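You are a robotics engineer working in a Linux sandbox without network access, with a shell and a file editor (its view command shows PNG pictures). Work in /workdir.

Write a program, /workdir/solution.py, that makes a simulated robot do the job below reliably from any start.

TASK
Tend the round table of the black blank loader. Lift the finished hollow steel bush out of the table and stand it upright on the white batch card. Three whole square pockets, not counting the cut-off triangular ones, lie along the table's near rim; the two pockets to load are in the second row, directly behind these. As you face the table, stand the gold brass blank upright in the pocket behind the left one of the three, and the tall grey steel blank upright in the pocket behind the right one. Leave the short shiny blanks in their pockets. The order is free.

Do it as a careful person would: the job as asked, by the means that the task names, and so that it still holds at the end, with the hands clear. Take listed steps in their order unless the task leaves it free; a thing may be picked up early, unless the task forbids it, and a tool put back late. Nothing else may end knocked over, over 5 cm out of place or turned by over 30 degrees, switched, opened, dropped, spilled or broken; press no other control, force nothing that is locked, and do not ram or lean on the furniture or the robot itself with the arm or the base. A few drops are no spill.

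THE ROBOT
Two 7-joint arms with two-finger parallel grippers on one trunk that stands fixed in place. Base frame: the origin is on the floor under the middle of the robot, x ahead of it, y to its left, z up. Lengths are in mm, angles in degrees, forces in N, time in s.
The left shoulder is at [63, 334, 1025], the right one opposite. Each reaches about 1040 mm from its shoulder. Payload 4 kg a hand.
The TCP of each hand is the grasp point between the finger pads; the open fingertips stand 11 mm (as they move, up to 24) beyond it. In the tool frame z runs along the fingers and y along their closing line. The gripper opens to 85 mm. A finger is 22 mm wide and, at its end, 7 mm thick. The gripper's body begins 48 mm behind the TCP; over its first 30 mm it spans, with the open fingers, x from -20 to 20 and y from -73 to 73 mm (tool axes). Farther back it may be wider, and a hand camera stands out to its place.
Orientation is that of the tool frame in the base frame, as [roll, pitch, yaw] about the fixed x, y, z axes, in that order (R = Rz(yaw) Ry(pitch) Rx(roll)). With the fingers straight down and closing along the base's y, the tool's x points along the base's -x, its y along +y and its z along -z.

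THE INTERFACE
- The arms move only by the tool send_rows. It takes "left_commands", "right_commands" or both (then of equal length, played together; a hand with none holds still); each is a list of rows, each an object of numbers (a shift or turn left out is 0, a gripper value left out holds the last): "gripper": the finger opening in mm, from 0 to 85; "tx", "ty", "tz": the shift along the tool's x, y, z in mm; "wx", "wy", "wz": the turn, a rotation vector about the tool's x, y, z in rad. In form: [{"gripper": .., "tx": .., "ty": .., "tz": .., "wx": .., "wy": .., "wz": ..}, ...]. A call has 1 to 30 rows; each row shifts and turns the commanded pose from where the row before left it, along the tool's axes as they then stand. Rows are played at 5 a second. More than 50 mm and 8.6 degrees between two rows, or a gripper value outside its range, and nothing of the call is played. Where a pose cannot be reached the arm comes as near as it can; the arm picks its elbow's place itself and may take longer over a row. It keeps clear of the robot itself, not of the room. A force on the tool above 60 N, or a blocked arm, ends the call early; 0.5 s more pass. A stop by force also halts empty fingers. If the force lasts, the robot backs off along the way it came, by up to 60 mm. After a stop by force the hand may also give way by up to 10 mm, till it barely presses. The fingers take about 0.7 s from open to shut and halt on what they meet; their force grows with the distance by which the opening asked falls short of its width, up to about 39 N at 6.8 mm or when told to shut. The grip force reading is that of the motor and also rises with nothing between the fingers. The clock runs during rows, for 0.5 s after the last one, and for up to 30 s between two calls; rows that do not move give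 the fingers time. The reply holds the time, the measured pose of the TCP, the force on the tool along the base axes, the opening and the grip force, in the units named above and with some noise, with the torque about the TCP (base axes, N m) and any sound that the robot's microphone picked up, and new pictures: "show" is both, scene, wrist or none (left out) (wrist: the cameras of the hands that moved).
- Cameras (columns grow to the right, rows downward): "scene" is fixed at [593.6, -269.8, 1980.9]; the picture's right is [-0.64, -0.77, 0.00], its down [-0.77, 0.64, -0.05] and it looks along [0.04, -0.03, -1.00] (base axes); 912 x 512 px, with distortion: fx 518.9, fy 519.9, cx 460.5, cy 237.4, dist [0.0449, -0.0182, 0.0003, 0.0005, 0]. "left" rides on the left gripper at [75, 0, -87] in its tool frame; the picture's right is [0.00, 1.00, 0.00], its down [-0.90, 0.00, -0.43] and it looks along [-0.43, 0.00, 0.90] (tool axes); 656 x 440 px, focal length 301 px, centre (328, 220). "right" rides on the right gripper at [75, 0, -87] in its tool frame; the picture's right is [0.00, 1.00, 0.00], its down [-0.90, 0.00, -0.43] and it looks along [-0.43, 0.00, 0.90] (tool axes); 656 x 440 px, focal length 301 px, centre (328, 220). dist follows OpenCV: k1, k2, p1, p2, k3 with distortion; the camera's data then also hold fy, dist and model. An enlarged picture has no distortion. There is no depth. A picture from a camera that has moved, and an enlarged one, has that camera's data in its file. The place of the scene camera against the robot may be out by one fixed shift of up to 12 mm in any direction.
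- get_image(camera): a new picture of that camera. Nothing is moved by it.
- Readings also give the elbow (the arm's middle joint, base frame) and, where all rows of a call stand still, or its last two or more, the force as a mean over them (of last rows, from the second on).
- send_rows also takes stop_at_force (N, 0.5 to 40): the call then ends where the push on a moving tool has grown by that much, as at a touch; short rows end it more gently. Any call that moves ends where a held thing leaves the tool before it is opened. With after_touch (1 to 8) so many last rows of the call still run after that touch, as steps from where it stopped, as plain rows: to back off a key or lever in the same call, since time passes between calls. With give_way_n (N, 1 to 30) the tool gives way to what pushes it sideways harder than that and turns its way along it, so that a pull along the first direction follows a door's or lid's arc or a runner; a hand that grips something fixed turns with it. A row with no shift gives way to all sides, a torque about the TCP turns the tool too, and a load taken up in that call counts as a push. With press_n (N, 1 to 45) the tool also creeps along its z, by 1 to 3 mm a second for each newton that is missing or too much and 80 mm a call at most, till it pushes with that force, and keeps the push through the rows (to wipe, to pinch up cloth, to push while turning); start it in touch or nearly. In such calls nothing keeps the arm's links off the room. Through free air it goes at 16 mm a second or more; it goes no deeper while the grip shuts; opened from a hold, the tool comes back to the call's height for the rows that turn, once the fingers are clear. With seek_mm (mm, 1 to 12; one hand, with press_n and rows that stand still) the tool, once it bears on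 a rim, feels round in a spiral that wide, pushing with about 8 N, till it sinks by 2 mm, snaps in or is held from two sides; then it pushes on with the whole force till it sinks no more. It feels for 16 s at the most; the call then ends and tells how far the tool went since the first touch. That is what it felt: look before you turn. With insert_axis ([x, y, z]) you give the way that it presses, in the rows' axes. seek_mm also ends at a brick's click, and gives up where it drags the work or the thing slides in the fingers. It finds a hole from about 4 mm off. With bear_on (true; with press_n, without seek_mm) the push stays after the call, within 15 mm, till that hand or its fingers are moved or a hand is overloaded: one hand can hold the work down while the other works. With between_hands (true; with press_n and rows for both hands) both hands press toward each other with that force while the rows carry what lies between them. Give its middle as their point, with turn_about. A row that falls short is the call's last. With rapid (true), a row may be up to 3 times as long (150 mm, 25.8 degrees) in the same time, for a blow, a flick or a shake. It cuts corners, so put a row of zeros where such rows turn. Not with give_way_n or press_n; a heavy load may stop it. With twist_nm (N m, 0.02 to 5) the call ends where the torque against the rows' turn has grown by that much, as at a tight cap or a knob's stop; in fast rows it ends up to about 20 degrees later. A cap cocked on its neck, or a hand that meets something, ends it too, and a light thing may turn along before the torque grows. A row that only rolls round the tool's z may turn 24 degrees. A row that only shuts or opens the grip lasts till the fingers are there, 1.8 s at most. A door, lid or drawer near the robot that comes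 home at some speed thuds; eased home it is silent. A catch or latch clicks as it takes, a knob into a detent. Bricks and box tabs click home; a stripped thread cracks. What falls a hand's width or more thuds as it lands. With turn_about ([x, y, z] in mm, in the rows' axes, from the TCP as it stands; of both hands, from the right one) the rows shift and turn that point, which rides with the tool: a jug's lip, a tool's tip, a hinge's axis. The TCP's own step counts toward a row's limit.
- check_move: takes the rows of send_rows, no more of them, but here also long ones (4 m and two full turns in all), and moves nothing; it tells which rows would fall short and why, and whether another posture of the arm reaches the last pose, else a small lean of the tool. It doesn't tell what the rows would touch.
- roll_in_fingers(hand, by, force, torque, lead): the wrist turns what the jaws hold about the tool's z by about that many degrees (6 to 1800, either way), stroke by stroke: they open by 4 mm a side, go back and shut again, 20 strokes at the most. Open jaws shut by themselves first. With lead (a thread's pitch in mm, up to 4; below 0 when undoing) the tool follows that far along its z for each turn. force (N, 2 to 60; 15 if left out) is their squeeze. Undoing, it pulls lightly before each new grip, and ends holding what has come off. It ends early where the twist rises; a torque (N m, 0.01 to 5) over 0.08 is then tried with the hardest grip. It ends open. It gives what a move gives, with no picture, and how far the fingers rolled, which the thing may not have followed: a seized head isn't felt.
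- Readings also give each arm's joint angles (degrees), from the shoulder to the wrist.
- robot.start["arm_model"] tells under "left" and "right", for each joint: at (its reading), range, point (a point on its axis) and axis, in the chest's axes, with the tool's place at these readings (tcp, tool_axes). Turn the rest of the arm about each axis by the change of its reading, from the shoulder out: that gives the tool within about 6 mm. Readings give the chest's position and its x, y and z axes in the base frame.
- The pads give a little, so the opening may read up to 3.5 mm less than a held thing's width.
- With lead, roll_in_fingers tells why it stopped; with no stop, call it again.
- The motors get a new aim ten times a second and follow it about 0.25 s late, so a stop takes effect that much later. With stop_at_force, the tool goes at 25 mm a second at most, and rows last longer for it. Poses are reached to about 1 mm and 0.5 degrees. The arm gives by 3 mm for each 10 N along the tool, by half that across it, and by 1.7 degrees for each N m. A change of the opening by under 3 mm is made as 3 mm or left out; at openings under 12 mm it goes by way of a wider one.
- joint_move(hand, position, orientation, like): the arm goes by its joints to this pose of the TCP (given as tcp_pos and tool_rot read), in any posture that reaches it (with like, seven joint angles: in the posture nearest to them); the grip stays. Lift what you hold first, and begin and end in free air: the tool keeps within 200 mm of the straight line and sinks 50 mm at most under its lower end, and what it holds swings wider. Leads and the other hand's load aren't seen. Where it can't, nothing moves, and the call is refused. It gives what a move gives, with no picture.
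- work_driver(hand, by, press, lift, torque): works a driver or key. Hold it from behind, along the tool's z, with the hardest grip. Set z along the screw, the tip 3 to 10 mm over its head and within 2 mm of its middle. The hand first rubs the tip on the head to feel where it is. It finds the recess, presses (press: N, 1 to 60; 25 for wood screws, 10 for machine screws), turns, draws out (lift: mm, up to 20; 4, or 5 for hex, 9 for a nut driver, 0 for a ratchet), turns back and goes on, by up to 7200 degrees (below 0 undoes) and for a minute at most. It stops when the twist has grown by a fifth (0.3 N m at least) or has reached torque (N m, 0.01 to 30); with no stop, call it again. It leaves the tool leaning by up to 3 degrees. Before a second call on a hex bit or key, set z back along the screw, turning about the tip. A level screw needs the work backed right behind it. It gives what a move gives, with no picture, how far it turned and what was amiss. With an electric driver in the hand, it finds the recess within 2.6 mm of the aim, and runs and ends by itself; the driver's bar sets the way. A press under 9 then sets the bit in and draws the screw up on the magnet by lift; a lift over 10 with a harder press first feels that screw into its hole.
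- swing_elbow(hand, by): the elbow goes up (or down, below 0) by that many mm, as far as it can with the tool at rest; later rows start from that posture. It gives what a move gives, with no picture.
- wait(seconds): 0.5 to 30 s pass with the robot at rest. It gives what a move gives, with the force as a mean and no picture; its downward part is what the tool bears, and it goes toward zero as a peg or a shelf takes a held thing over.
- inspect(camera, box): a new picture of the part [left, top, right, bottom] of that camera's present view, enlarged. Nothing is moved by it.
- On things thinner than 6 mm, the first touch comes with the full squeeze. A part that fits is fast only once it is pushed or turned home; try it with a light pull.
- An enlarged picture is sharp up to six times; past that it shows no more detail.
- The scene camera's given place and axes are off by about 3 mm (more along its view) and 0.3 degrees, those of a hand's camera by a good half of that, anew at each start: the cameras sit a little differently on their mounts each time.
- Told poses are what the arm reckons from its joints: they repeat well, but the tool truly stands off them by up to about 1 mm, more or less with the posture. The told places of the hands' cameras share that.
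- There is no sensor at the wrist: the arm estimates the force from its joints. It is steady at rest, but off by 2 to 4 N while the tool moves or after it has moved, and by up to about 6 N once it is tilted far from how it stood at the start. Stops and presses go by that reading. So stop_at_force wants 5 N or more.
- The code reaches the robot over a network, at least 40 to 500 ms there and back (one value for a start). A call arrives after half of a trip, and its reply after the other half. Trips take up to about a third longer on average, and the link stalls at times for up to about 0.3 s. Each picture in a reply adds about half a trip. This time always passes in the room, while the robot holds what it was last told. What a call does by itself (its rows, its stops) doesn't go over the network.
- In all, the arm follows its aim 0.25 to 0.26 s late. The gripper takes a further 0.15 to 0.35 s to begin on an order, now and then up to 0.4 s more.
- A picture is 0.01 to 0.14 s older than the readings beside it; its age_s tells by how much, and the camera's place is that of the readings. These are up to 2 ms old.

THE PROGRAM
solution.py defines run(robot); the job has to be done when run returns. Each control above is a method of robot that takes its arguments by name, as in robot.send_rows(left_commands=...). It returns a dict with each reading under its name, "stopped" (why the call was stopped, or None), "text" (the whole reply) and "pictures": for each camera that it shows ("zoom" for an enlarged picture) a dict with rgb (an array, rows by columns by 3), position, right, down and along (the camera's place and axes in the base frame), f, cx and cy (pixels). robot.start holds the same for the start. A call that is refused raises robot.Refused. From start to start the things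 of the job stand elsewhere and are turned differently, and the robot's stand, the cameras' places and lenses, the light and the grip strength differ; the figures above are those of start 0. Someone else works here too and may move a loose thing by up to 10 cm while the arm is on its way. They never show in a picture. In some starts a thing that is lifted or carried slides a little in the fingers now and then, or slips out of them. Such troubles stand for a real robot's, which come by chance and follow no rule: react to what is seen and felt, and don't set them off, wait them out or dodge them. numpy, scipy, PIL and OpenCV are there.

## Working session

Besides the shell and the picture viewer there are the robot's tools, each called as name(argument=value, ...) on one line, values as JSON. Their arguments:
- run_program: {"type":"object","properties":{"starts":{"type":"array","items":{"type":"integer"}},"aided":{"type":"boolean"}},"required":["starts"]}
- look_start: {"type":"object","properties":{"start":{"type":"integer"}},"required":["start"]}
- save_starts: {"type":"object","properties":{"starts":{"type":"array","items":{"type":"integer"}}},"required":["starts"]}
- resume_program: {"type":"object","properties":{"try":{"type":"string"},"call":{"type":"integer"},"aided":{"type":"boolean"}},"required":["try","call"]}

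Start 0 reads:
time: 0.0
left_tcp_pos: [368.2, 76.9, 1177.1]
left_tool_rot: [-179.9, 0.1, -180.0]
left_wrist_force: [0.0, 0.0, 0.0]
left_torque: [0.0, 0.0, 0.0]
left_finger_gap: 85.2
left_gripper_force: 0.1
left_joint angles: [40.6, 12.0, 1.9, 68.8, -0.4, 99.1, 141.2]
left_elbow: [130.1, 276.9, 1436.1]
right_tcp_pos: [275.3, -602.9, 1162.5]
right_tool_rot: [180.0, 0.0, -179.9]
right_wrist_force: [0.0, 0.0, 0.0]
right_torque: [0.0, 0.0, 0.0]
right_finger_gap: 85.2
right_gripper_force: 0.1
right_joint angles: [-51.0, 4.7, 1.0, 80.3, -0.1, 95.1, -127.9]
right_elbow: [78.0, -360.1, 1444.1]
chest position: [0.0, 0.0, 1024.8]
chest axes: [[1.0, 0.0, 0.0], [0.0, 1.0, 0.0], [0.0, 0.0, 1.0]]
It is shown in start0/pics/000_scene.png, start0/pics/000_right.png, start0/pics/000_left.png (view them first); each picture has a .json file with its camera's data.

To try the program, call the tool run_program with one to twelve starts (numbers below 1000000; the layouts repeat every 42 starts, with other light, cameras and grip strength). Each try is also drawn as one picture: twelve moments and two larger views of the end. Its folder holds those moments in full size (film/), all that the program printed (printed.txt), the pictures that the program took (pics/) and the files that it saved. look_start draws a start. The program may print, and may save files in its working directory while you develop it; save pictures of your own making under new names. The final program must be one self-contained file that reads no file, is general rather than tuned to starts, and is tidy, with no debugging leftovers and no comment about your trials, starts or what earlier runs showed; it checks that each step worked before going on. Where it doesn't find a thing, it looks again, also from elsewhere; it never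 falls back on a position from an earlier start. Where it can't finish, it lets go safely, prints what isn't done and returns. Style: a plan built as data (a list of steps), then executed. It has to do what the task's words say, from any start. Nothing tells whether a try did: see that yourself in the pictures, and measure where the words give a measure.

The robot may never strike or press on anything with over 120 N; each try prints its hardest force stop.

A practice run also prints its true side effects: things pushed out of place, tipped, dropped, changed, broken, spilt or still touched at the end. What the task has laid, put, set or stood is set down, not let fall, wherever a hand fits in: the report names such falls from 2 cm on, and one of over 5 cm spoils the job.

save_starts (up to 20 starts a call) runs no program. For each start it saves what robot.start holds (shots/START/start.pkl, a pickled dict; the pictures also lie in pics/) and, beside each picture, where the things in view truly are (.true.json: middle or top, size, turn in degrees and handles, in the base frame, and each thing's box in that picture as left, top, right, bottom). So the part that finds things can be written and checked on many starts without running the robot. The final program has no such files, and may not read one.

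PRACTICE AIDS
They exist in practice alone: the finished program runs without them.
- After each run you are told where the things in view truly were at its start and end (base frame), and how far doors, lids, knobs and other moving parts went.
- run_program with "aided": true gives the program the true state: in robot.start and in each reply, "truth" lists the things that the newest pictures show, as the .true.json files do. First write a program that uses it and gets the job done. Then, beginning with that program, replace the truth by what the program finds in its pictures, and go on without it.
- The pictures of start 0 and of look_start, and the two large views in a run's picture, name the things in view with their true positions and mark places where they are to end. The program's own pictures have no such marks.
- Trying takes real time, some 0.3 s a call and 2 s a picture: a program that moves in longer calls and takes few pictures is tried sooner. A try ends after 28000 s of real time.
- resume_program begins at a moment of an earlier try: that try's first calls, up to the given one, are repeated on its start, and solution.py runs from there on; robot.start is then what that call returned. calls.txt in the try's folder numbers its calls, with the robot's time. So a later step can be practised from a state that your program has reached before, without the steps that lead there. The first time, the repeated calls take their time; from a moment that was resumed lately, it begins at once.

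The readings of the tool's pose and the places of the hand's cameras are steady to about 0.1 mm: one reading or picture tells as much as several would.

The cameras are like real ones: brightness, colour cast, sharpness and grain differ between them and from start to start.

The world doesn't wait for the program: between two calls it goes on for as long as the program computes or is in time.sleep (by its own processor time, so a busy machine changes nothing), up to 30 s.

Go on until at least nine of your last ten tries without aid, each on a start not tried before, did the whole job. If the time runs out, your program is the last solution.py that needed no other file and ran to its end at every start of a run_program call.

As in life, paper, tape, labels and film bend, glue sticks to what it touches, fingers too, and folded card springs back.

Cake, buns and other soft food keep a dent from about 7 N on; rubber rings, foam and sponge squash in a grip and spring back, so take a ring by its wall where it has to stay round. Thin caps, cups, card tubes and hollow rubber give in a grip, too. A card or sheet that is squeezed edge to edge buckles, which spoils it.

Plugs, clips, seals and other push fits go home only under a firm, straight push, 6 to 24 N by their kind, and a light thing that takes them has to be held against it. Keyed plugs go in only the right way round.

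```bash
cd /workdir; ls -laR . | head -50; cat start0/pics/*.json
```

```text
.:
total 16
drwxr-xr-x  4 agent agent 4096 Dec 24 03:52 .
drwxr-xr-x 22 root  root  4096 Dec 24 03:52 ..
drwxr-xr-x  2 agent agent 4096 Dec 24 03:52 pics
drwxr-xr-x  3 agent agent 4096 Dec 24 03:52 start0

./pics:
total 8
drwxr-xr-x 2 agent agent 4096 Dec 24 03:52 .
drwxr-xr-x 4 agent agent 4096 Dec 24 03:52 ..

./start0:
total 12
drwxr-xr-x 3 agent agent 4096 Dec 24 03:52 .
drwxr-xr-x 4 agent agent 4096 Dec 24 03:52 ..
drwxr-xr-x 2 agent agent 4096 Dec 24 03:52 pics

./start0/pics:
total 1284
drwxr-xr-x 2 agent agent   4096 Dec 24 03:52 .
drwxr-xr-x 3 agent agent   4096 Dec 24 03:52 ..
-rw-r--r-- 1 agent agent    191 Jan  1  1970 000_left.json
-rw-r--r-- 1 agent agent 351214 Jan  1  1970 000_left.png
-rw-r--r-- 1 agent agent    192 Jan  1  1970 000_right.json
-rw-r--r-- 1 agent agent 349816 Jan  1  1970 000_right.png
-rw-r--r-- 1 agent agent    272 Jan  1  1970 000_scene.json
-rw-r--r-- 1 agent agent 585905 Jan  1  1970 000_scene.png
{"position": [293.8, 77.3, 1264.2], "right": [-0.0001, 1.0, -0.0033], "down": [0.902, 0.0015, 0.4318], "along": [0.4318, -0.003, -0.902], "f": 300.7, "cx": 328.0, "cy": 220.0, "age_s": 0.034}{"position": [200.4, -602.1, 1249.6], "right": [-0.0007, 1.0, -0.0023], "down": [0.9029, 0.0016, 0.43], "along": [0.43, -0.0018, -0.9029], "f": 300.7, "cx": 328.0, "cy": 220.0, "age_s": 0.022}{"position": [593.6, -269.8, 1980.9], "right": [-0.6359, -0.7718, 0.0], "down": [-0.7707, 0.635, -0.0519], "along": [0.04, -0.033, -0.9987], "f": 518.9, "cx": 460.5, "cy": 237.4, "fy": 519.9, "dist": [0.0449, -0.0182, 0.0003, 0.0005, 0], "model": "radial", "age_s": 0.094}
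```

View /workdir/start0/pics/000_scene.png

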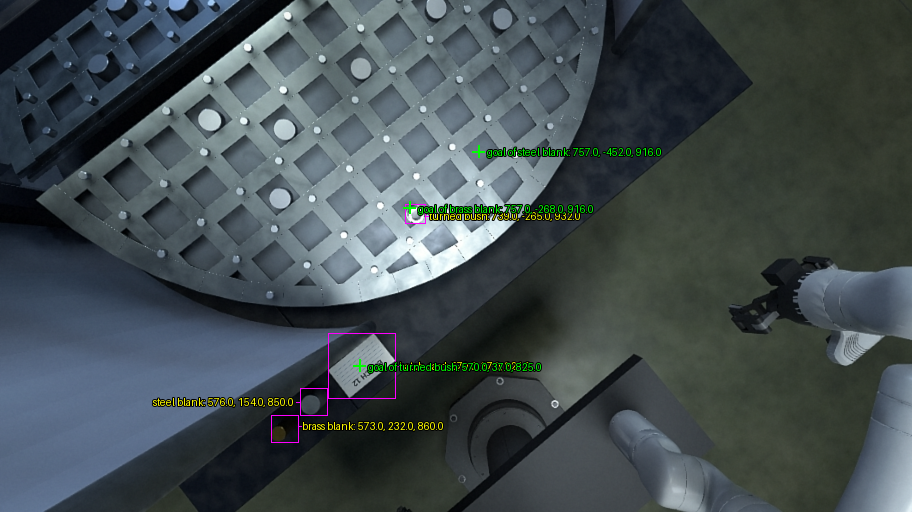

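View /workdir/start0/pics/000_right.png

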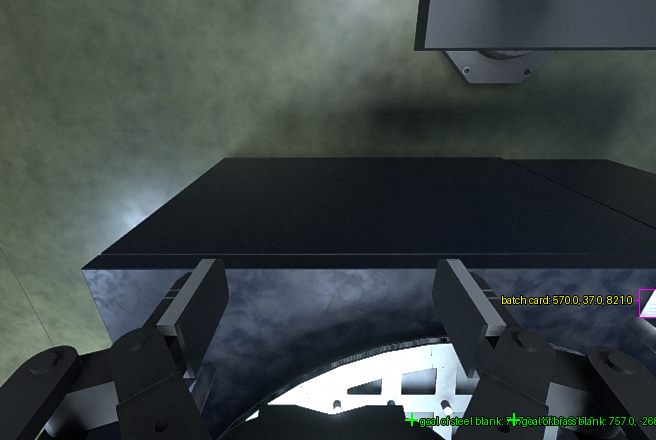

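View /workdir/start0/pics/000_left.png

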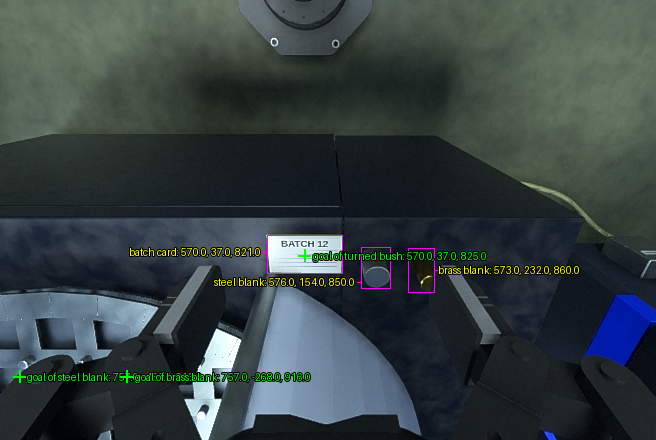

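save_starts(starts=[0,1,2,3,4,5,6,7,8,9,10,11,12,13,14,15,16,17,18,19])

```text
shots/0: start.pkl, pics/000_scene.true.json, pics/000_right.true.json, pics/000_left.true.json
shots/1: start.pkl, pics/000_scene.true.json, pics/000_right.true.json, pics/000_left.true.json
shots/2: start.pkl, pics/000_scene.true.json, pics/000_right.true.json, pics/000_left.true.json
shots/3: start.pkl, pics/000_scene.true.json, pics/000_right.true.json, pics/000_left.true.json
shots/4: start.pkl, pics/000_scene.true.json, pics/000_right.true.json, pics/000_left.true.json
shots/5: start.pkl, pics/000_scene.true.json, pics/000_right.true.json, pics/000_left.true.json
shots/6: start.pkl, pics/000_scene.true.json, pics/000_right.true.json, pics/000_left.true.json
shots/7: start.pkl, pics/000_scene.true.json, pics/000_right.true.json, pics/000_left.true.json
shots/8: start.pkl, pics/000_scene.true.json, pics/000_right.true.json, pics/000_left.true.json
shots/9: start.pkl, pics/000_scene.true.json, pics/000_right.true.json, pics/000_left.true.json
shots/10: start.pkl, pics/000_scene.true.json, pics/000_right.true.json, pics/000_left.true.json
shots/11: start.pkl, pics/000_scene.true.json, pics/000_right.true.json, pics/000_left.true.json
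shots/12: start.pkl, pics/000_scene.true.json, pics/000_right.true.json, pics/000_left.true.json
shots/13: start.pkl, pics/000_scene.true.json, pics/000_right.true.json, pics/000_left.true.json
shots/14: start.pkl, pics/000_scene.true.json, pics/000_right.true.json, pics/000_left.true.json
shots/15: start.pkl, pics/000_scene.true.json, pics/000_right.true.json, pics/000_left.true.json
shots/16: start.pkl, pics/000_scene.true.json, pics/000_right.true.json, pics/000_left.true.json
shots/17: start.pkl, pics/000_scene.true.json, pics/000_right.true.json, pics/000_left.true.json
shots/18: start.pkl, pics/000_scene.true.json, pics/000_right.true.json, pics/000_left.true.json
shots/19: start.pkl, pics/000_scene.true.json, pics/000_right.true.json, pics/000_left.true.json
```

```bash
cd /workdir; ls -R shots | head -30; cat shots/0/pics/*.true.json; nproc; python3 -V
```

```text
shots:
0
1
10
11
12
13
14
15
16
17
18
19
2
3
4
5
6
7
8
9

shots/0:
pics
start.pkl

shots/0/pics:
000_left.json
000_left.png
000_left.true.json
{"time_s": 0.0, "things": [{"name": "turned bush", "centre": [739.0, -265.0, 932.0], "size": [39.0, 39.0, 40.0], "yaw": 0.0, "tilt": 15, "foot_top_z": [908.0, 957.0]}, {"name": "batch card", "centre": [570.0, 37.0, 821.0], "size": [127.0, 76.0, 2.0], "yaw": 90.0, "tilt": 0, "foot_top_z": [820.0, 822.0], "box": [267, 235, 342, 273]}, {"name": "steel blank", "centre": [576.0, 154.0, 850.0], "size": [40.0, 40.0, 60.0], "yaw": 87.0, "tilt": 0, "foot_top_z": [820.0, 880.0], "box": [361, 247, 390, 288]}, {"name": "second loading pocket", "top": [757.0, -452.0, 916.0], "size": [58.0, 58.0], "yaw": -180.0}, {"name": "brass blank", "centre": [573.0, 232.0, 860.0], "size": [30.0, 30.0, 80.0], "yaw": -13.0, "tilt": 0, "foot_top_z": [820.0, 900.0], "box": [408, 248, 434, 292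]}, {"name": "first loading pocket", "top": [757.0, -268.0, 916.0], "size": [58.0, 58.0], "yaw": -180.0}]}{"time_s": 0.0, "things": [{"name": "turned bush", "centre": [739.0, -265.0, 932.0], "size": [39.0, 39.0, 40.0], "yaw": 0.0, "tilt": 15, "foot_top_z": [908.0, 957.0]}, {"name": "batch card", "centre": [570.0, 37.0, 821.0], "size": [127.0, 76.0, 2.0], "yaw": 90.0, "tilt": 0, "foot_top_z": [820.0, 822.0], "box": [639, 289, 656, 317]}, {"name": "steel blank", "centre": [576.0, 154.0, 850.0], "size": [40.0, 40.0, 60.0], "yaw": 87.0, "tilt": 0, "foot_top_z": [820.0, 880.0]}, {"name": "second loading pocket", "top": [757.0, -452.0, 916.0], "size": [58.0, 58.0], "yaw": -180.0}, {"name": "brass blank", "centre": [573.0, 232.0, 860.0], "size": [30.0, 30.0, 80.0], "yaw": -13.0, "tilt": 0, "foot_top_z": [820.0, 900.0]}, {"name": "first loading pocket", "top": [757.0, -268.0, 916.0], "size": [58.0, 58.0], "yaw": -180.0}]}{"time_s": 0.0, "things": [{"name": "turned bush", "centre": [739.0, -265.0, 932.0], "size": [39.0, 39.0, 40.0], "yaw": 0.0, "tilt": 15, "foot_top_z": [908.0, 957.0], "box": [405, 204, 425, 223]}, {"name": "batch card", "centre": [570.0, 37.0, 821.0], "size": [127.0, 76.0, 2.0], "yaw": 90.0, "tilt": 0, "foot_top_z": [820.0, 822.0], "box": [328, 333, 395, 398]}, {"name": "steel blank", "centre": [576.0, 154.0, 850.0], "size": [40.0, 40.0, 60.0], "yaw": 87.0, "tilt": 0, "foot_top_z": [820.0, 880.0], "box": [300, 388, 327, 415]}, {"name": "second loading pocket", "top": [757.0, -452.0, 916.0], "size": [58.0, 58.0], "yaw": -180.0}, {"name": "brass blank", "centre": [573.0, 232.0, 860.0], "size": [30.0, 30.0, 80.0], "yaw": -13.0, "tilt": 0, "foot_top_z": [820.0, 900.0], "box": [271, 415, 298, 442]}, {"name": "first loading pocket", "top": [757.0, -268.0, 916.0], "size":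 [58.0, 58.0], "yaw": -180.0}]}2
Python 3.13.15
```

```bash
cd /workdir; cat > tl.py <<'E'
import json,sys,pickle,glob
for s in sorted(int(p.split('/')[1]) for p in glob.glob('shots/*')):
    t=json.load(open(f'shots/{s}/pics/000_scene.true.json'))['things']
    st=pickle.load(open(f'shots/{s}/start.pkl','rb'))
    print(s, st['left_tcp_pos'],st['left_tool_rot'],st['right_tcp_pos'],st['pictures']['scene']['position'],st['chest position'])
    for x in sorted(t,key=lambda x:x['name']): print('    ',x['name'],x.get('centre',x.get('top')),x['size'],x['yaw'],x.get('tilt'),x.get('foot_top_z'))
E
python3 tl.py; python3 -c "
import pickle
st=pickle.load(open('shots/0/start.pkl','rb'))
for k,v in st.items():
    if k!='pictures': print(k,v)
for k,v in st['pictures'].items(): print(k,{a:b for a,b in v.items() if a!='rgb'})
"
```

```text
0 [368.2, 76.9, 1177.1] [-179.9, 0.1, -180.0] [275.3, -602.9, 1162.5] [ 593.6 -269.8 1980.9] [0.0, 0.0, 1024.8]
     batch card [570.0, 37.0, 821.0] [127.0, 76.0, 2.0] 90.0 0 [820.0, 822.0]
     brass blank [573.0, 232.0, 860.0] [30.0, 30.0, 80.0] -13.0 0 [820.0, 900.0]
     first loading pocket [757.0, -268.0, 916.0] [58.0, 58.0] -180.0 None None
     second loading pocket [757.0, -452.0, 916.0] [58.0, 58.0] -180.0 None None
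     steel blank [576.0, 154.0, 850.0] [40.0, 40.0, 60.0] 87.0 0 [820.0, 880.0]
     turned bush [739.0, -265.0, 932.0] [39.0, 39.0, 40.0] 0.0 15 [908.0, 957.0]
1 [430.3, 162.7, 1113.4] [-180.0, 0.1, -179.9] [401.0, -225.5, 1113.0] [ 472.1 -255.9 1933. ] [0.1, 0.0, 1024.8]
     batch card [570.0, 55.0, 821.0] [127.0, 76.0, 2.0] 90.0 0 [820.0, 822.0]
     brass blank [571.0, 322.0, 860.0] [30.0, 30.0, 80.0] 77.0 0 [820.0, 900.0]
     first loading pocket [757.0, -268.0, 916.0] [58.0, 58.0] -180.0 None None
     second loading pocket [757.0, -452.0, 916.0] [58.0, 58.0] -180.0 None None
     steel blank [590.0, 197.0, 850.0] [40.0, 40.0, 60.0] 26.0 0 [820.0, 880.0]
     turned bush [739.0, -265.0, 932.0] [39.0, 39.0, 40.0] 0.0 15 [908.0, 957.0]
2 [354.1, 126.5, 1163.5] [180.0, 0.0, 179.9] [397.9, -230.9, 1173.9] [ 407.1 -402.5 1868.6] [0.0, -0.1, 1024.8]
     batch card [570.0, 51.0, 821.0] [127.0, 76.0, 2.0] 90.0 0 [820.0, 822.0]
     brass blank [568.0, 267.0, 860.0] [30.0, 30.0, 80.0] -140.0 0 [820.0, 900.0]
     first loading pocket [757.0, -268.0, 916.0] [58.0, 58.0] -180.0 None None
     second loading pocket [757.0, -452.0, 916.0] [58.0, 58.0] -180.0 None None
     steel blank [577.0, 146.0, 850.0] [40.0, 40.0, 60.0] 126.0 0 [820.0, 880.0]
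     turned bush [739.0, -265.0, 932.0] [39.0, 39.0, 40.0] 0.0 15 [908.0, 957.0]
3 [365.5, 88.6, 1187.9] [-180.0, 0.0, 179.9] [320.4, -196.6, 1195.5] [ 536.5  111.2 1950.1] [-0.1, 0.0, 1024.8]
     batch card [619.0, 27.0, 821.0] [127.0, 76.0, 2.0] 89.0 0 [820.0, 822.0]
     brass blank [642.0, 328.0, 860.0] [30.0, 30.0, 80.0] -95.0 0 [820.0, 900.0]
     first loading pocket [807.0, -268.0, 916.0] [58.0, 58.0] -180.0 None None
     second loading pocket [807.0, -452.0, 916.0] [58.0, 58.0] -180.0 None None
     steel blank [638.0, 183.0, 850.0] [40.0, 40.0, 60.0] -115.0 0 [820.0, 880.0]
     turned bush [789.0, -265.0, 932.0] [39.0, 39.0, 40.0] 0.0 15 [908.0, 957.0]
4 [349.4, 140.2, 1188.9] [180.0, 0.0, 180.0] [301.9, -578.6, 1145.8] [ 518.8   84.4 2027.8] [0.0, 0.0, 1025.0]
     batch card [573.0, 130.0, 821.0] [127.0, 76.0, 2.0] 75.0 0 [820.0, 822.0]
     brass blank [580.0, 406.0, 860.0] [30.0, 30.0, 80.0] 85.0 0 [820.0, 900.0]
     first loading pocket [757.0, -268.0, 916.0] [58.0, 58.0] -180.0 None None
     second loading pocket [757.0, -452.0, 916.0] [58.0, 58.0] -180.0 None None
     steel blank [563.0, 311.0, 850.0] [40.0, 40.0, 60.0] -36.0 0 [820.0, 880.0]
     turned bush [739.0, -265.0, 932.0] [39.0, 39.0, 40.0] 0.0 15 [908.0, 957.0]
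5 [423.5, 178.3, 1148.6] [180.0, 0.2, -180.0] [402.1, -223.8, 1162.9] [ 499.9 -198.  1935.2] [0.1, -0.0, 1024.9]
     batch card [570.0, 95.0, 821.0] [127.0, 76.0, 2.0] 90.0 0 [820.0, 822.0]
     brass blank [539.0, 355.0, 860.0] [30.0, 30.0, 80.0] -112.0 0 [820.0, 900.0]
     first loading pocket [757.0, -218.0, 916.0] [58.0, 58.0] -180.0 None None
     second loading pocket [757.0, -402.0, 916.0] [58.0, 58.0] -180.0 None None
     steel blank [558.0, 193.0, 850.0] [40.0, 40.0, 60.0] 71.0 0 [820.0, 880.0]
     turned bush [739.0, -215.0, 932.0] [39.0, 39.0, 40.0] 0.0 15 [908.0, 957.0]
6 [435.1, 148.4, 1145.6] [180.0, 0.0, -180.0] [386.8, -248.4, 1160.6] [ 399.9 -351.3 1942.7] [-0.0, 0.1, 1024.7]
     batch card [625.0, 76.0, 821.0] [127.0, 76.0, 2.0] 173.0 0 [820.0, 822.0]
     brass blank [555.0, 356.0, 860.0] [30.0, 30.0, 80.0] 24.0 0 [820.0, 900.0]
     first loading pocket [757.0, -318.0, 916.0] [58.0, 58.0] -180.0 None None
     second loading pocket [757.0, -502.0, 916.0] [58.0, 58.0] -180.0 None None
     steel blank [551.0, 286.0, 850.0] [40.0, 40.0, 60.0] -9.0 0 [820.0, 880.0]
     turned bush [739.0, -315.0, 932.0] [39.0, 39.0, 40.0] 0.0 15 [908.0, 957.0]
7 [437.2, 144.1, 1112.9] [179.9, 0.2, 179.9] [399.4, -228.0, 1158.5] [ 403.4 -302.  1926.7] [0.1, -0.1, 1024.7]
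     batch card [570.0, 98.0, 821.0] [127.0, 76.0, 2.0] 90.0 0 [820.0, 822.0]
     brass blank [601.0, 367.0, 860.0] [30.0, 30.0, 80.0] -22.0 0 [820.0, 900.0]
     first loading pocket [757.0, -268.0, 916.0] [58.0, 58.0] -180.0 None None
     second loading pocket [757.0, -452.0, 916.0] [58.0, 58.0] -180.0 None None
     steel blank [587.0, 258.0, 850.0] [40.0, 40.0, 60.0] -3.0 0 [820.0, 880.0]
     turned bush [739.0, -265.0, 932.0] [39.0, 39.0, 40.0] 0.0 15 [908.0, 957.0]
8 [434.0, 151.8, 1113.8] [-179.9, 0.1, -180.0] [401.0, -226.3, 1176.2] [ 467.8 -106.5 1955.9] [0.1, -0.0, 1024.9]
     batch card [566.0, 167.0, 821.0] [127.0, 76.0, 2.0] -14.0 0 [820.0, 822.0]
     brass blank [561.0, 329.0, 860.0] [30.0, 30.0, 80.0] 142.0 0 [820.0, 900.0]
     first loading pocket [757.0, -268.0, 916.0] [58.0, 58.0] -180.0 None None
     second loading pocket [757.0, -452.0, 916.0] [58.0, 58.0] -180.0 None None
     steel blank [570.0, 253.0, 850.0] [40.0, 40.0, 60.0] 0.0 0 [820.0, 880.0]
     turned bush [739.0, -265.0, 932.0] [39.0, 39.0, 40.0] 0.0 15 [908.0, 957.0]
9 [443.0, 122.7, 1113.1] [180.0, 0.0, -179.9] [280.1, -597.3, 1151.3] [ 442.2  -19.2 2047. ] [0.0, 0.1, 1024.9]
     batch card [586.0, 71.0, 821.0] [127.0, 76.0, 2.0] -57.0 0 [820.0, 822.0]
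     brass blank [553.0, 401.0, 860.0] [30.0, 30.0, 80.0] -94.0 0 [820.0, 900.0]
     first loading pocket [757.0, -318.0, 916.0] [58.0, 58.0] -180.0 None None
     second loading pocket [757.0, -502.0, 916.0] [58.0, 58.0] -180.0 None None
     steel blank [562.0, 187.0, 850.0] [40.0, 40.0, 60.0] -54.0 0 [820.0, 880.0]
     turned bush [739.0, -315.0, 932.0] [39.0, 39.0, 40.0] 0.0 15 [908.0, 957.0]
10 [455.9, 58.5, 1187.9] [-179.9, -0.1, 179.9] [258.6, -612.6, 1140.6] [ 599.9 -352.6 1971.5] [0.2, 0.1, 1024.7]
     batch card [570.0, 15.0, 821.0] [127.0, 76.0, 2.0] 90.0 0 [820.0, 822.0]
     brass blank [558.0, 230.0, 860.0] [30.0, 30.0, 80.0] 99.0 0 [820.0, 900.0]
     first loading pocket [757.0, -318.0, 916.0] [58.0, 58.0] -180.0 None None
     second loading pocket [757.0, -502.0, 916.0] [58.0, 58.0] -180.0 None None
     steel blank [561.0, 115.0, 850.0] [40.0, 40.0, 60.0] -121.0 0 [820.0, 880.0]
     turned bush [739.0, -315.0, 932.0] [39.0, 39.0, 40.0] 0.0 15 [908.0, 957.0]
11 [345.5, 149.3, 1187.8] [179.9, 0.0, -180.0] [322.2, -562.2, 1189.4] [ 182.  -169.2 1973.8] [0.1, -0.1, 1024.8]
     batch card [672.0, 185.0, 821.0] [127.0, 76.0, 2.0] 105.0 0 [820.0, 822.0]
     brass blank [620.0, 430.0, 860.0] [30.0, 30.0, 80.0] 0.0 0 [820.0, 900.0]
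     first loading pocket [807.0, -218.0, 916.0] [58.0, 58.0] -180.0 None None
     second loading pocket [807.0, -402.0, 916.0] [58.0, 58.0] -180.0 None None
     steel blank [630.0, 347.0, 850.0] [40.0, 40.0, 60.0] 43.0 0 [820.0, 880.0]
     turned bush [789.0, -215.0, 932.0] [39.0, 39.0, 40.0] 0.0 15 [908.0, 957.0]
12 [360.8, 106.8, 1200.9] [180.0, 0.0, 180.0] [307.6, -577.6, 1210.6] [ 465.1   72.1 2054.7] [-0.1, -0.2, 1024.9]
     batch card [560.0, 151.0, 821.0] [127.0, 76.0, 2.0] -2.0 0 [820.0, 822.0]
     brass blank [568.0, 430.0, 860.0] [30.0, 30.0, 80.0] -75.0 0 [820.0, 900.0]
     first loading pocket [757.0, -268.0, 916.0] [58.0, 58.0] -180.0 None None
     second loading pocket [757.0, -452.0, 916.0] [58.0, 58.0] -180.0 None None
     steel blank [583.0, 275.0, 850.0] [40.0, 40.0, 60.0] -36.0 0 [820.0, 880.0]
     turned bush [739.0, -265.0, 932.0] [39.0, 39.0, 40.0] 0.0 15 [908.0, 957.0]
13 [431.1, 159.7, 1113.2] [-180.0, 0.0, -180.0] [405.1, -217.4, 1113.4] [ 614.9 -390.9 1880.1] [0.2, -0.1, 1024.9]
     batch card [569.0, -4.0, 821.0] [127.0, 76.0, 2.0] 90.0 0 [820.0, 822.0]
     brass blank [556.0, 259.0, 860.0] [30.0, 30.0, 80.0] 173.0 0 [820.0, 900.0]
     first loading pocket [757.0, -268.0, 916.0] [58.0, 58.0] -180.0 None None
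     second loading pocket [757.0, -452.0, 916.0] [58.0, 58.0] -180.0 None None
     steel blank [576.0, 177.0, 850.0] [40.0, 40.0, 60.0] -120.0 0 [820.0, 880.0]
     turned bush [739.0, -265.0, 932.0] [39.0, 39.0, 40.0] 0.0 15 [908.0, 957.0]
14 [444.1, 118.7, 1113.3] [-180.0, 0.1, 180.0] [422.4, -181.6, 1113.2] [ 483.5 -262.  1945.1] [-0.0, -0.1, 1024.7]
     batch card [625.0, 127.0, 821.0] [127.0, 76.0, 2.0] -171.0 0 [820.0, 822.0]
     brass blank [601.0, 376.0, 860.0] [30.0, 30.0, 80.0] 57.0 0 [820.0, 900.0]
     first loading pocket [807.0, -268.0, 916.0] [58.0, 58.0] -180.0 None None
     second loading pocket [807.0, -452.0, 916.0] [58.0, 58.0] -180.0 None None
     steel blank [619.0, 287.0, 850.0] [40.0, 40.0, 60.0] -178.0 0 [820.0, 880.0]
     turned bush [789.0, -265.0, 932.0] [39.0, 39.0, 40.0] 0.0 15 [908.0, 957.0]
15 [357.3, 114.6, 1175.4] [-179.9, -0.1, -180.0] [320.0, -197.6, 1194.8] [ 426.4 -466.8 1886.1] [0.1, 0.0, 1024.7]
     batch card [619.0, 74.0, 821.0] [127.0, 76.0, 2.0] 147.0 0 [820.0, 822.0]
     brass blank [570.0, 296.0, 860.0] [30.0, 30.0, 80.0] 0.0 0 [820.0, 900.0]
     first loading pocket [757.0, -318.0, 916.0] [58.0, 58.0] -180.0 None None
     second loading pocket [757.0, -502.0, 916.0] [58.0, 58.0] -180.0 None None
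     steel blank [559.0, 199.0, 850.0] [40.0, 40.0, 60.0] -138.0 0 [820.0, 880.0]
     turned bush [739.0, -315.0, 932.0] [39.0, 39.0, 40.0] 0.0 15 [908.0, 957.0]
16 [336.5, 168.3, 1213.5] [-180.0, 0.0, -180.0] [414.9, -197.5, 1165.7] [ 471.   227.  1956.9] [0.0, 0.1, 1024.8]
     batch card [652.0, 175.0, 821.0] [127.0, 76.0, 2.0] 6.0 0 [820.0, 822.0]
     brass blank [638.0, 434.0, 860.0] [30.0, 30.0, 80.0] -62.0 0 [820.0, 900.0]
     first loading pocket [807.0, -218.0, 916.0] [58.0, 58.0] -180.0 None None
     second loading pocket [807.0, -402.0, 916.0] [58.0, 58.0] -180.0 None None
     steel blank [645.0, 367.0, 850.0] [40.0, 40.0, 60.0] 90.0 0 [820.0, 880.0]
     turned bush [789.0, -215.0, 932.0] [39.0, 39.0, 40.0] 0.0 15 [908.0, 957.0]
17 [428.9, 165.9, 1113.6] [179.9, 0.0, 179.9] [320.1, -564.2, 1152.4] [ 336.3  218.6 1969.8] [-0.1, 0.0, 1025.0]
     batch card [663.0, 198.0, 821.0] [127.0, 76.0, 2.0] -66.0 0 [820.0, 822.0]
     brass blank [634.0, 404.0, 860.0] [30.0, 30.0, 80.0] 102.0 0 [820.0, 900.0]
     first loading pocket [807.0, -218.0, 916.0] [58.0, 58.0] -180.0 None None
     second loading pocket [807.0, -402.0, 916.0] [58.0, 58.0] -180.0 None None
     steel blank [638.0, 321.0, 850.0] [40.0, 40.0, 60.0] 170.0 0 [820.0, 880.0]
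     turned bush [789.0, -215.0, 932.0] [39.0, 39.0, 40.0] 0.0 15 [908.0, 957.0]
18 [314.6, 205.8, 1214.9] [-180.0, -0.1, 179.9] [335.6, -545.6, 1197.0] [ 372.2 -136.2 2035.6] [0.2, -0.1, 1024.8]
     batch card [597.0, 230.0, 821.0] [127.0, 76.0, 2.0] 38.0 0 [820.0, 822.0]
     brass blank [582.0, 468.0, 860.0] [30.0, 30.0, 80.0] 119.0 0 [820.0, 900.0]
     first loading pocket [757.0, -168.0, 916.0] [58.0, 58.0] -180.0 None None
     second loading pocket [757.0, -352.0, 916.0] [58.0, 58.0] -180.0 None None
     steel blank [563.0, 355.0, 850.0] [40.0, 40.0, 60.0] 9.0 0 [820.0, 880.0]
     turned bush [739.0, -165.0, 932.0] [39.0, 39.0, 40.0] 0.0 15 [908.0, 957.0]
19 [448.0, 99.5, 1113.8] [-180.0, 0.0, 179.9] [377.9, -262.0, 1190.0] [ 505.4 -219.8 1927. ] [-0.0, -0.0, 1024.7]
     batch card [619.0, -7.0, 821.0] [127.0, 76.0, 2.0] 90.0 0 [820.0, 822.0]
     brass blank [604.0, 284.0, 860.0] [30.0, 30.0, 80.0] -134.0 0 [820.0, 900.0]
     first loading pocket [807.0, -268.0, 916.0] [58.0, 58.0] -180.0 None None
     second loading pocket [807.0, -452.0, 916.0] [58.0, 58.0] -180.0 None None
     steel blank [619.0, 172.0, 850.0] [40.0, 40.0, 60.0] 128.0 0 [820.0, 880.0]
     turned bush [789.0, -265.0, 932.0] [39.0, 39.0, 40.0] 0.0 15 [908.0, 957.0]
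stopped None
text time: 0.0
left_tcp_pos: [368.2, 76.9, 1177.1]
left_tool_rot: [-179.9, 0.1, -180.0]
left_wrist_force: [0.0, 0.0, 0.0]
left_torque: [0.0, 0.0, 0.0]
left_finger_gap: 85.2
left_gripper_force: 0.1
left_joint angles: [40.6, 12.0, 1.9, 68.8, -0.4, 99.1, 141.2]
left_elbow: [130.1, 276.9, 1436.1]
right_tcp_pos: [275.3, -602.9, 1162.5]
right_tool_rot: [180.0, 0.0, -179.9]
right_wrist_force: [0.0, 0.0, 0.0]
right_torque: [0.0, 0.0, 0.0]
right_finger_gap: 85.2
right_gripper_force: 0.1
right_joint angles: [-51.0, 4.7, 1.0, 80.3, -0.1, 95.1, -127.9]
right_elbow: [78.0, -360.1, 1444.1]
chest position: [0.0, 0.0, 1024.8]
chest axes: [[1.0, 0.0, 0.0], [0.0, 1.0, 0.0], [0.0, 0.0, 1.0]]
time 0.0
left_tcp_pos [368.2, 76.9, 1177.1]
left_tool_rot [-179.9, 0.1, -180.0]
left_wrist_force [0.0, 0.0, 0.0]
left_torque [0.0, 0.0, 0.0]
left_finger_gap 85.2
left_gripper_force 0.1
left_joint angles [40.6, 12.0, 1.9, 68.8, -0.4, 99.1, 141.2]
left_elbow [130.1, 276.9, 1436.1]
right_tcp_pos [275.3, -602.9, 1162.5]
right_tool_rot [180.0, 0.0, -179.9]
right_wrist_force [0.0, 0.0, 0.0]
right_torque [0.0, 0.0, 0.0]
right_finger_gap 85.2
right_gripper_force 0.1
right_joint angles [-51.0, 4.7, 1.0, 80.3, -0.1, 95.1, -127.9]
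right_elbow [78.0, -360.1, 1444.1]
chest position [0.0, 0.0, 1024.8]
chest axes [[1.0, 0.0, 0.0], [0.0, 1.0, 0.0], [0.0, 0.0, 1.0]]
arm_model {'left': {'at': [40.56, 12.02, 1.87, 68.76, -0.4, 99.12, 141.19], 'range': [[-175.0, 175.0], [-126.0, 126.0], [-175.0, 175.0], [2.0, 145.0], [-175.0, 175.0], [-117.0, 117.0], [-175.0, 175.0]], 'point': [[60.0, 330.0, -128.4], [63.5, 334.1, 0.0], [100.9, 310.4, 205.8], [130.2, 277.0, 411.5], [286.6, 143.1, 444.9], [368.0, 77.4, 461.8], [368.1, 77.1, 294.4]], 'axis': [[0.0, 0.0, -1.0], [0.6503, 0.7597, 0.0], [0.1583, -0.1355, 0.9781], [0.6256, 0.7801, 0.0068], [0.7694, -0.6184, 0.1603], [0.6265, 0.7794, -0.0002], [0.0013, -0.0012, -1.0]], 'slides': [False, False, False, False, False, False, False], 'tcp': [368.3, 76.9, 152.3], 'tool_axes': [[-1.0, -0.0003, -0.0013], [-0.0003, 1.0, -0.0012], [0.0013, -0.0012, -1.0]]}, 'right': {'at': [-50.99, 4.68, 1.05, 80.25, -0.06, 95.07, -127.9], 'range': [[-175.0, 175.0], [-126.0, 126.0], [-175.0, 175.0], [2.0, 145.0], [-175.0, 175.0], [-117.0, 117.0], [-175.0, 175.0]], 'point': [[60.0, -330.0, -128.4], [55.8, -333.4, 0.0], [61.7, -350.7, 209.7], [77.5, -360.2, 419.3], [210.3, -519.9, 437.7], [275.3, -603.0, 447.1], [275.4, -602.9, 279.6]], 'axis': [[0.0, 0.0, 1.0], [0.7771, 0.6294, 0.0], [-0.0514, 0.0634, -0.9967], [0.7884, 0.6151, -0.0015], [-0.6128, 0.7853, -0.0883], [0.7884, 0.6152, -0.0004], [0.0004, 0.0001, 1.0]], 'slides': [False, False, False, False, False, False, False], 'tcp': [275.3, -602.9, 137.6], 'tool_axes': [[-1.0, -0.0012, 0.0004], [-0.0012, 1.0, -0.0001], [-0.0004, -0.0001, -1.0]]}}
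scene {'position': array([ 593.6, -269.8, 1980.9]), 'right': array([-0.6359, -0.7718,  0.    ]), 'down': array([-0.7707,  0.635 , -0.0519]), 'along': array([ 0.04  , -0.033 , -0.9987]), 'f': 518.9, 'cx': 460.5, 'cy': 237.4, 'fy': 519.9, 'dist': array([ 0.0449, -0.0182,  0.0003,  0.0005,  0.    ]), 'model': 'radial', 'age_s': 0.094}
right {'position': array([ 200.4, -602.1, 1249.6]), 'right': array([-7.0e-04,  1.0e+00, -2.3e-03]), 'down': array([0.9029, 0.0016, 0.43  ]), 'along': array([ 0.43  , -0.0018, -0.9029]), 'f': 300.7, 'cx': 328.0, 'cy': 220.0, 'age_s': 0.022}
left {'position': array([ 293.8,   77.3, 1264.2]), 'right': array([-1.0e-04,  1.0e+00, -3.3e-03]), 'down': array([0.902 , 0.0015, 0.4318]), 'along': array([ 0.4318, -0.003 , -0.902 ]), 'f': 300.7, 'cx': 328.0, 'cy': 220.0, 'age_s': 0.034}
```

```bash
cd /workdir; mkdir -p v; python3 -c "
from PIL import Image
for g in range(2):
    im=Image.new('RGB',(912*2,512*3))
    for i in range(6):
        im.paste(Image.open(f'shots/{g*6+i}/pics/000_scene.png'),(912*(i%2),512*(i//2)))
    im.save(f'v/m{g}.png')
"
```

```text
(no output)
```

View /workdir/v/m0.png

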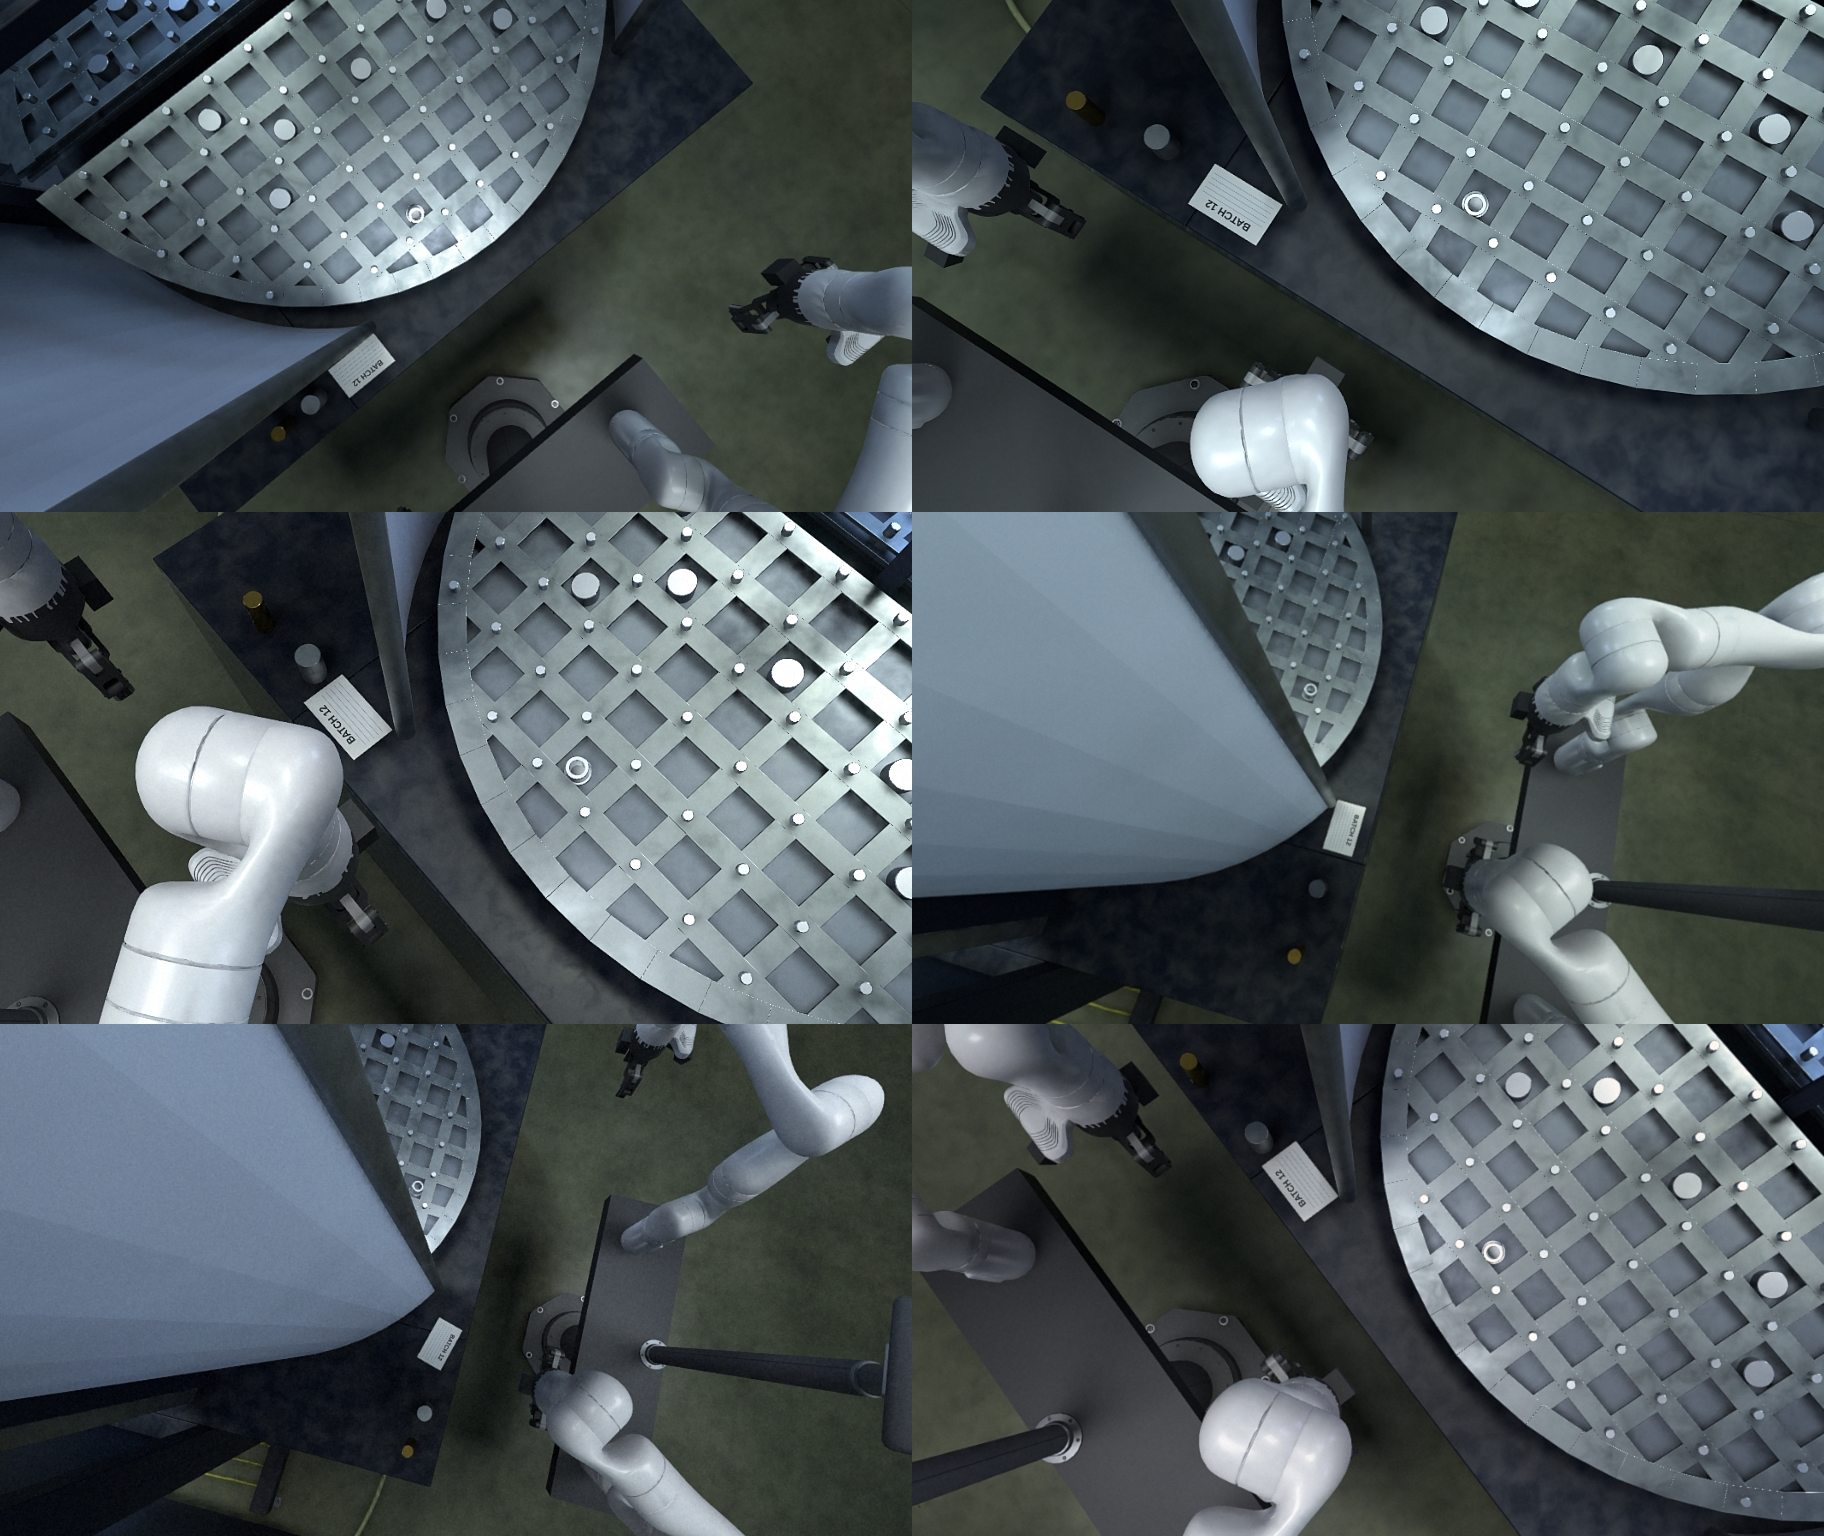

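View /workdir/v/m1.png

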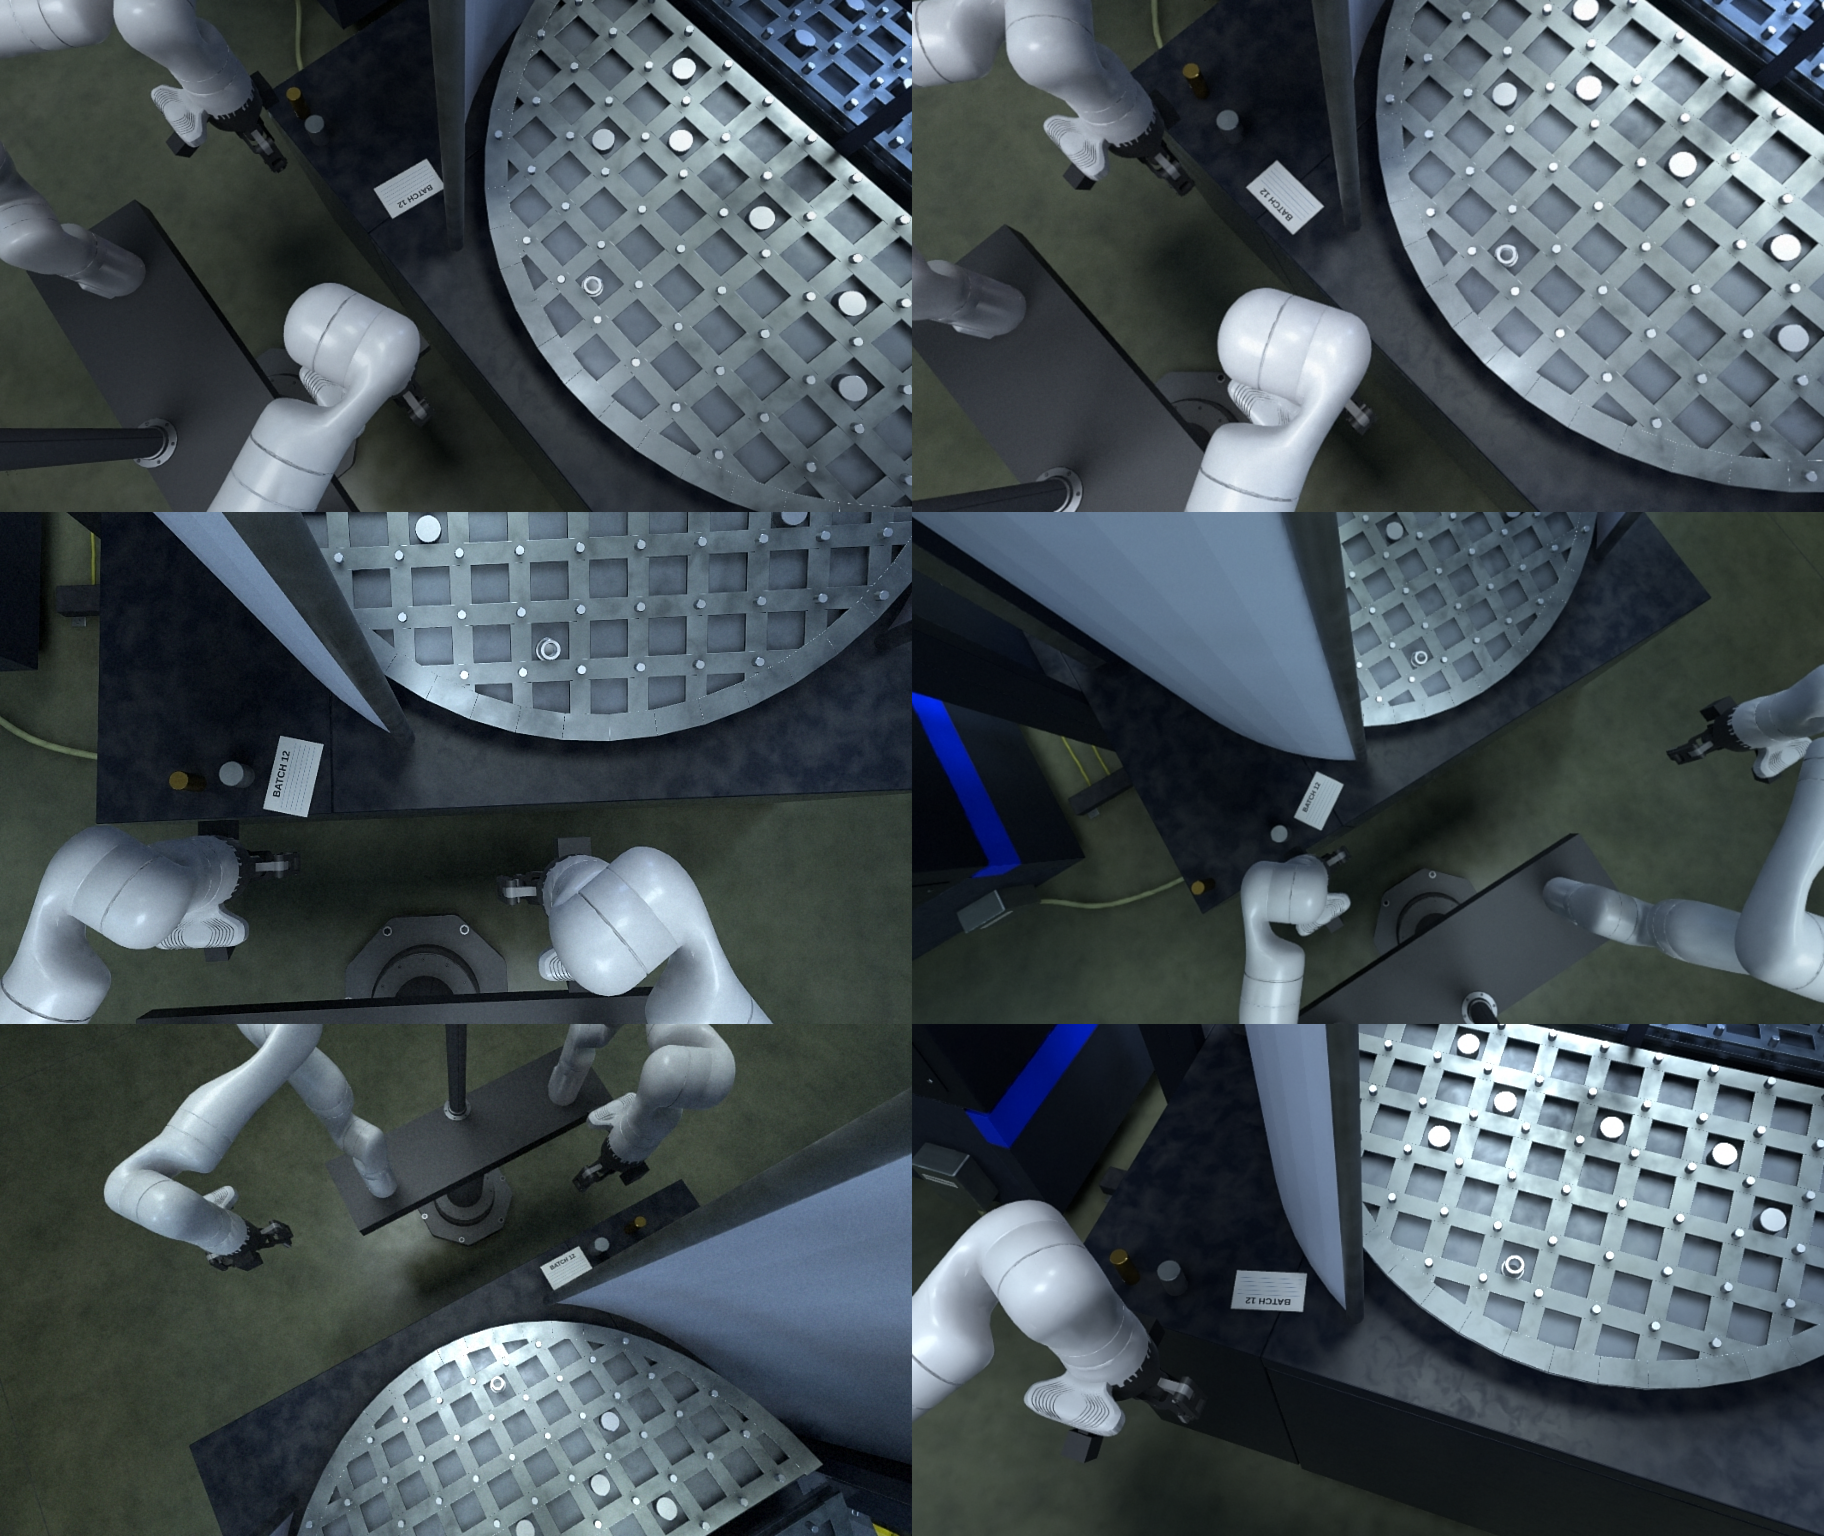

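```bash
cd /workdir; python3 -c "
from PIL import Image
im=Image.new('RGB',(656*3,440*3))
for i,s in enumerate([1,2,3,6,9,10,13,15,18]):
    im.paste(Image.open(f'shots/{s}/pics/000_left.png'),(656*(i%3),440*(i//3)))
im.save(f'v/l0.png')
"
```

```text
(no output)
```

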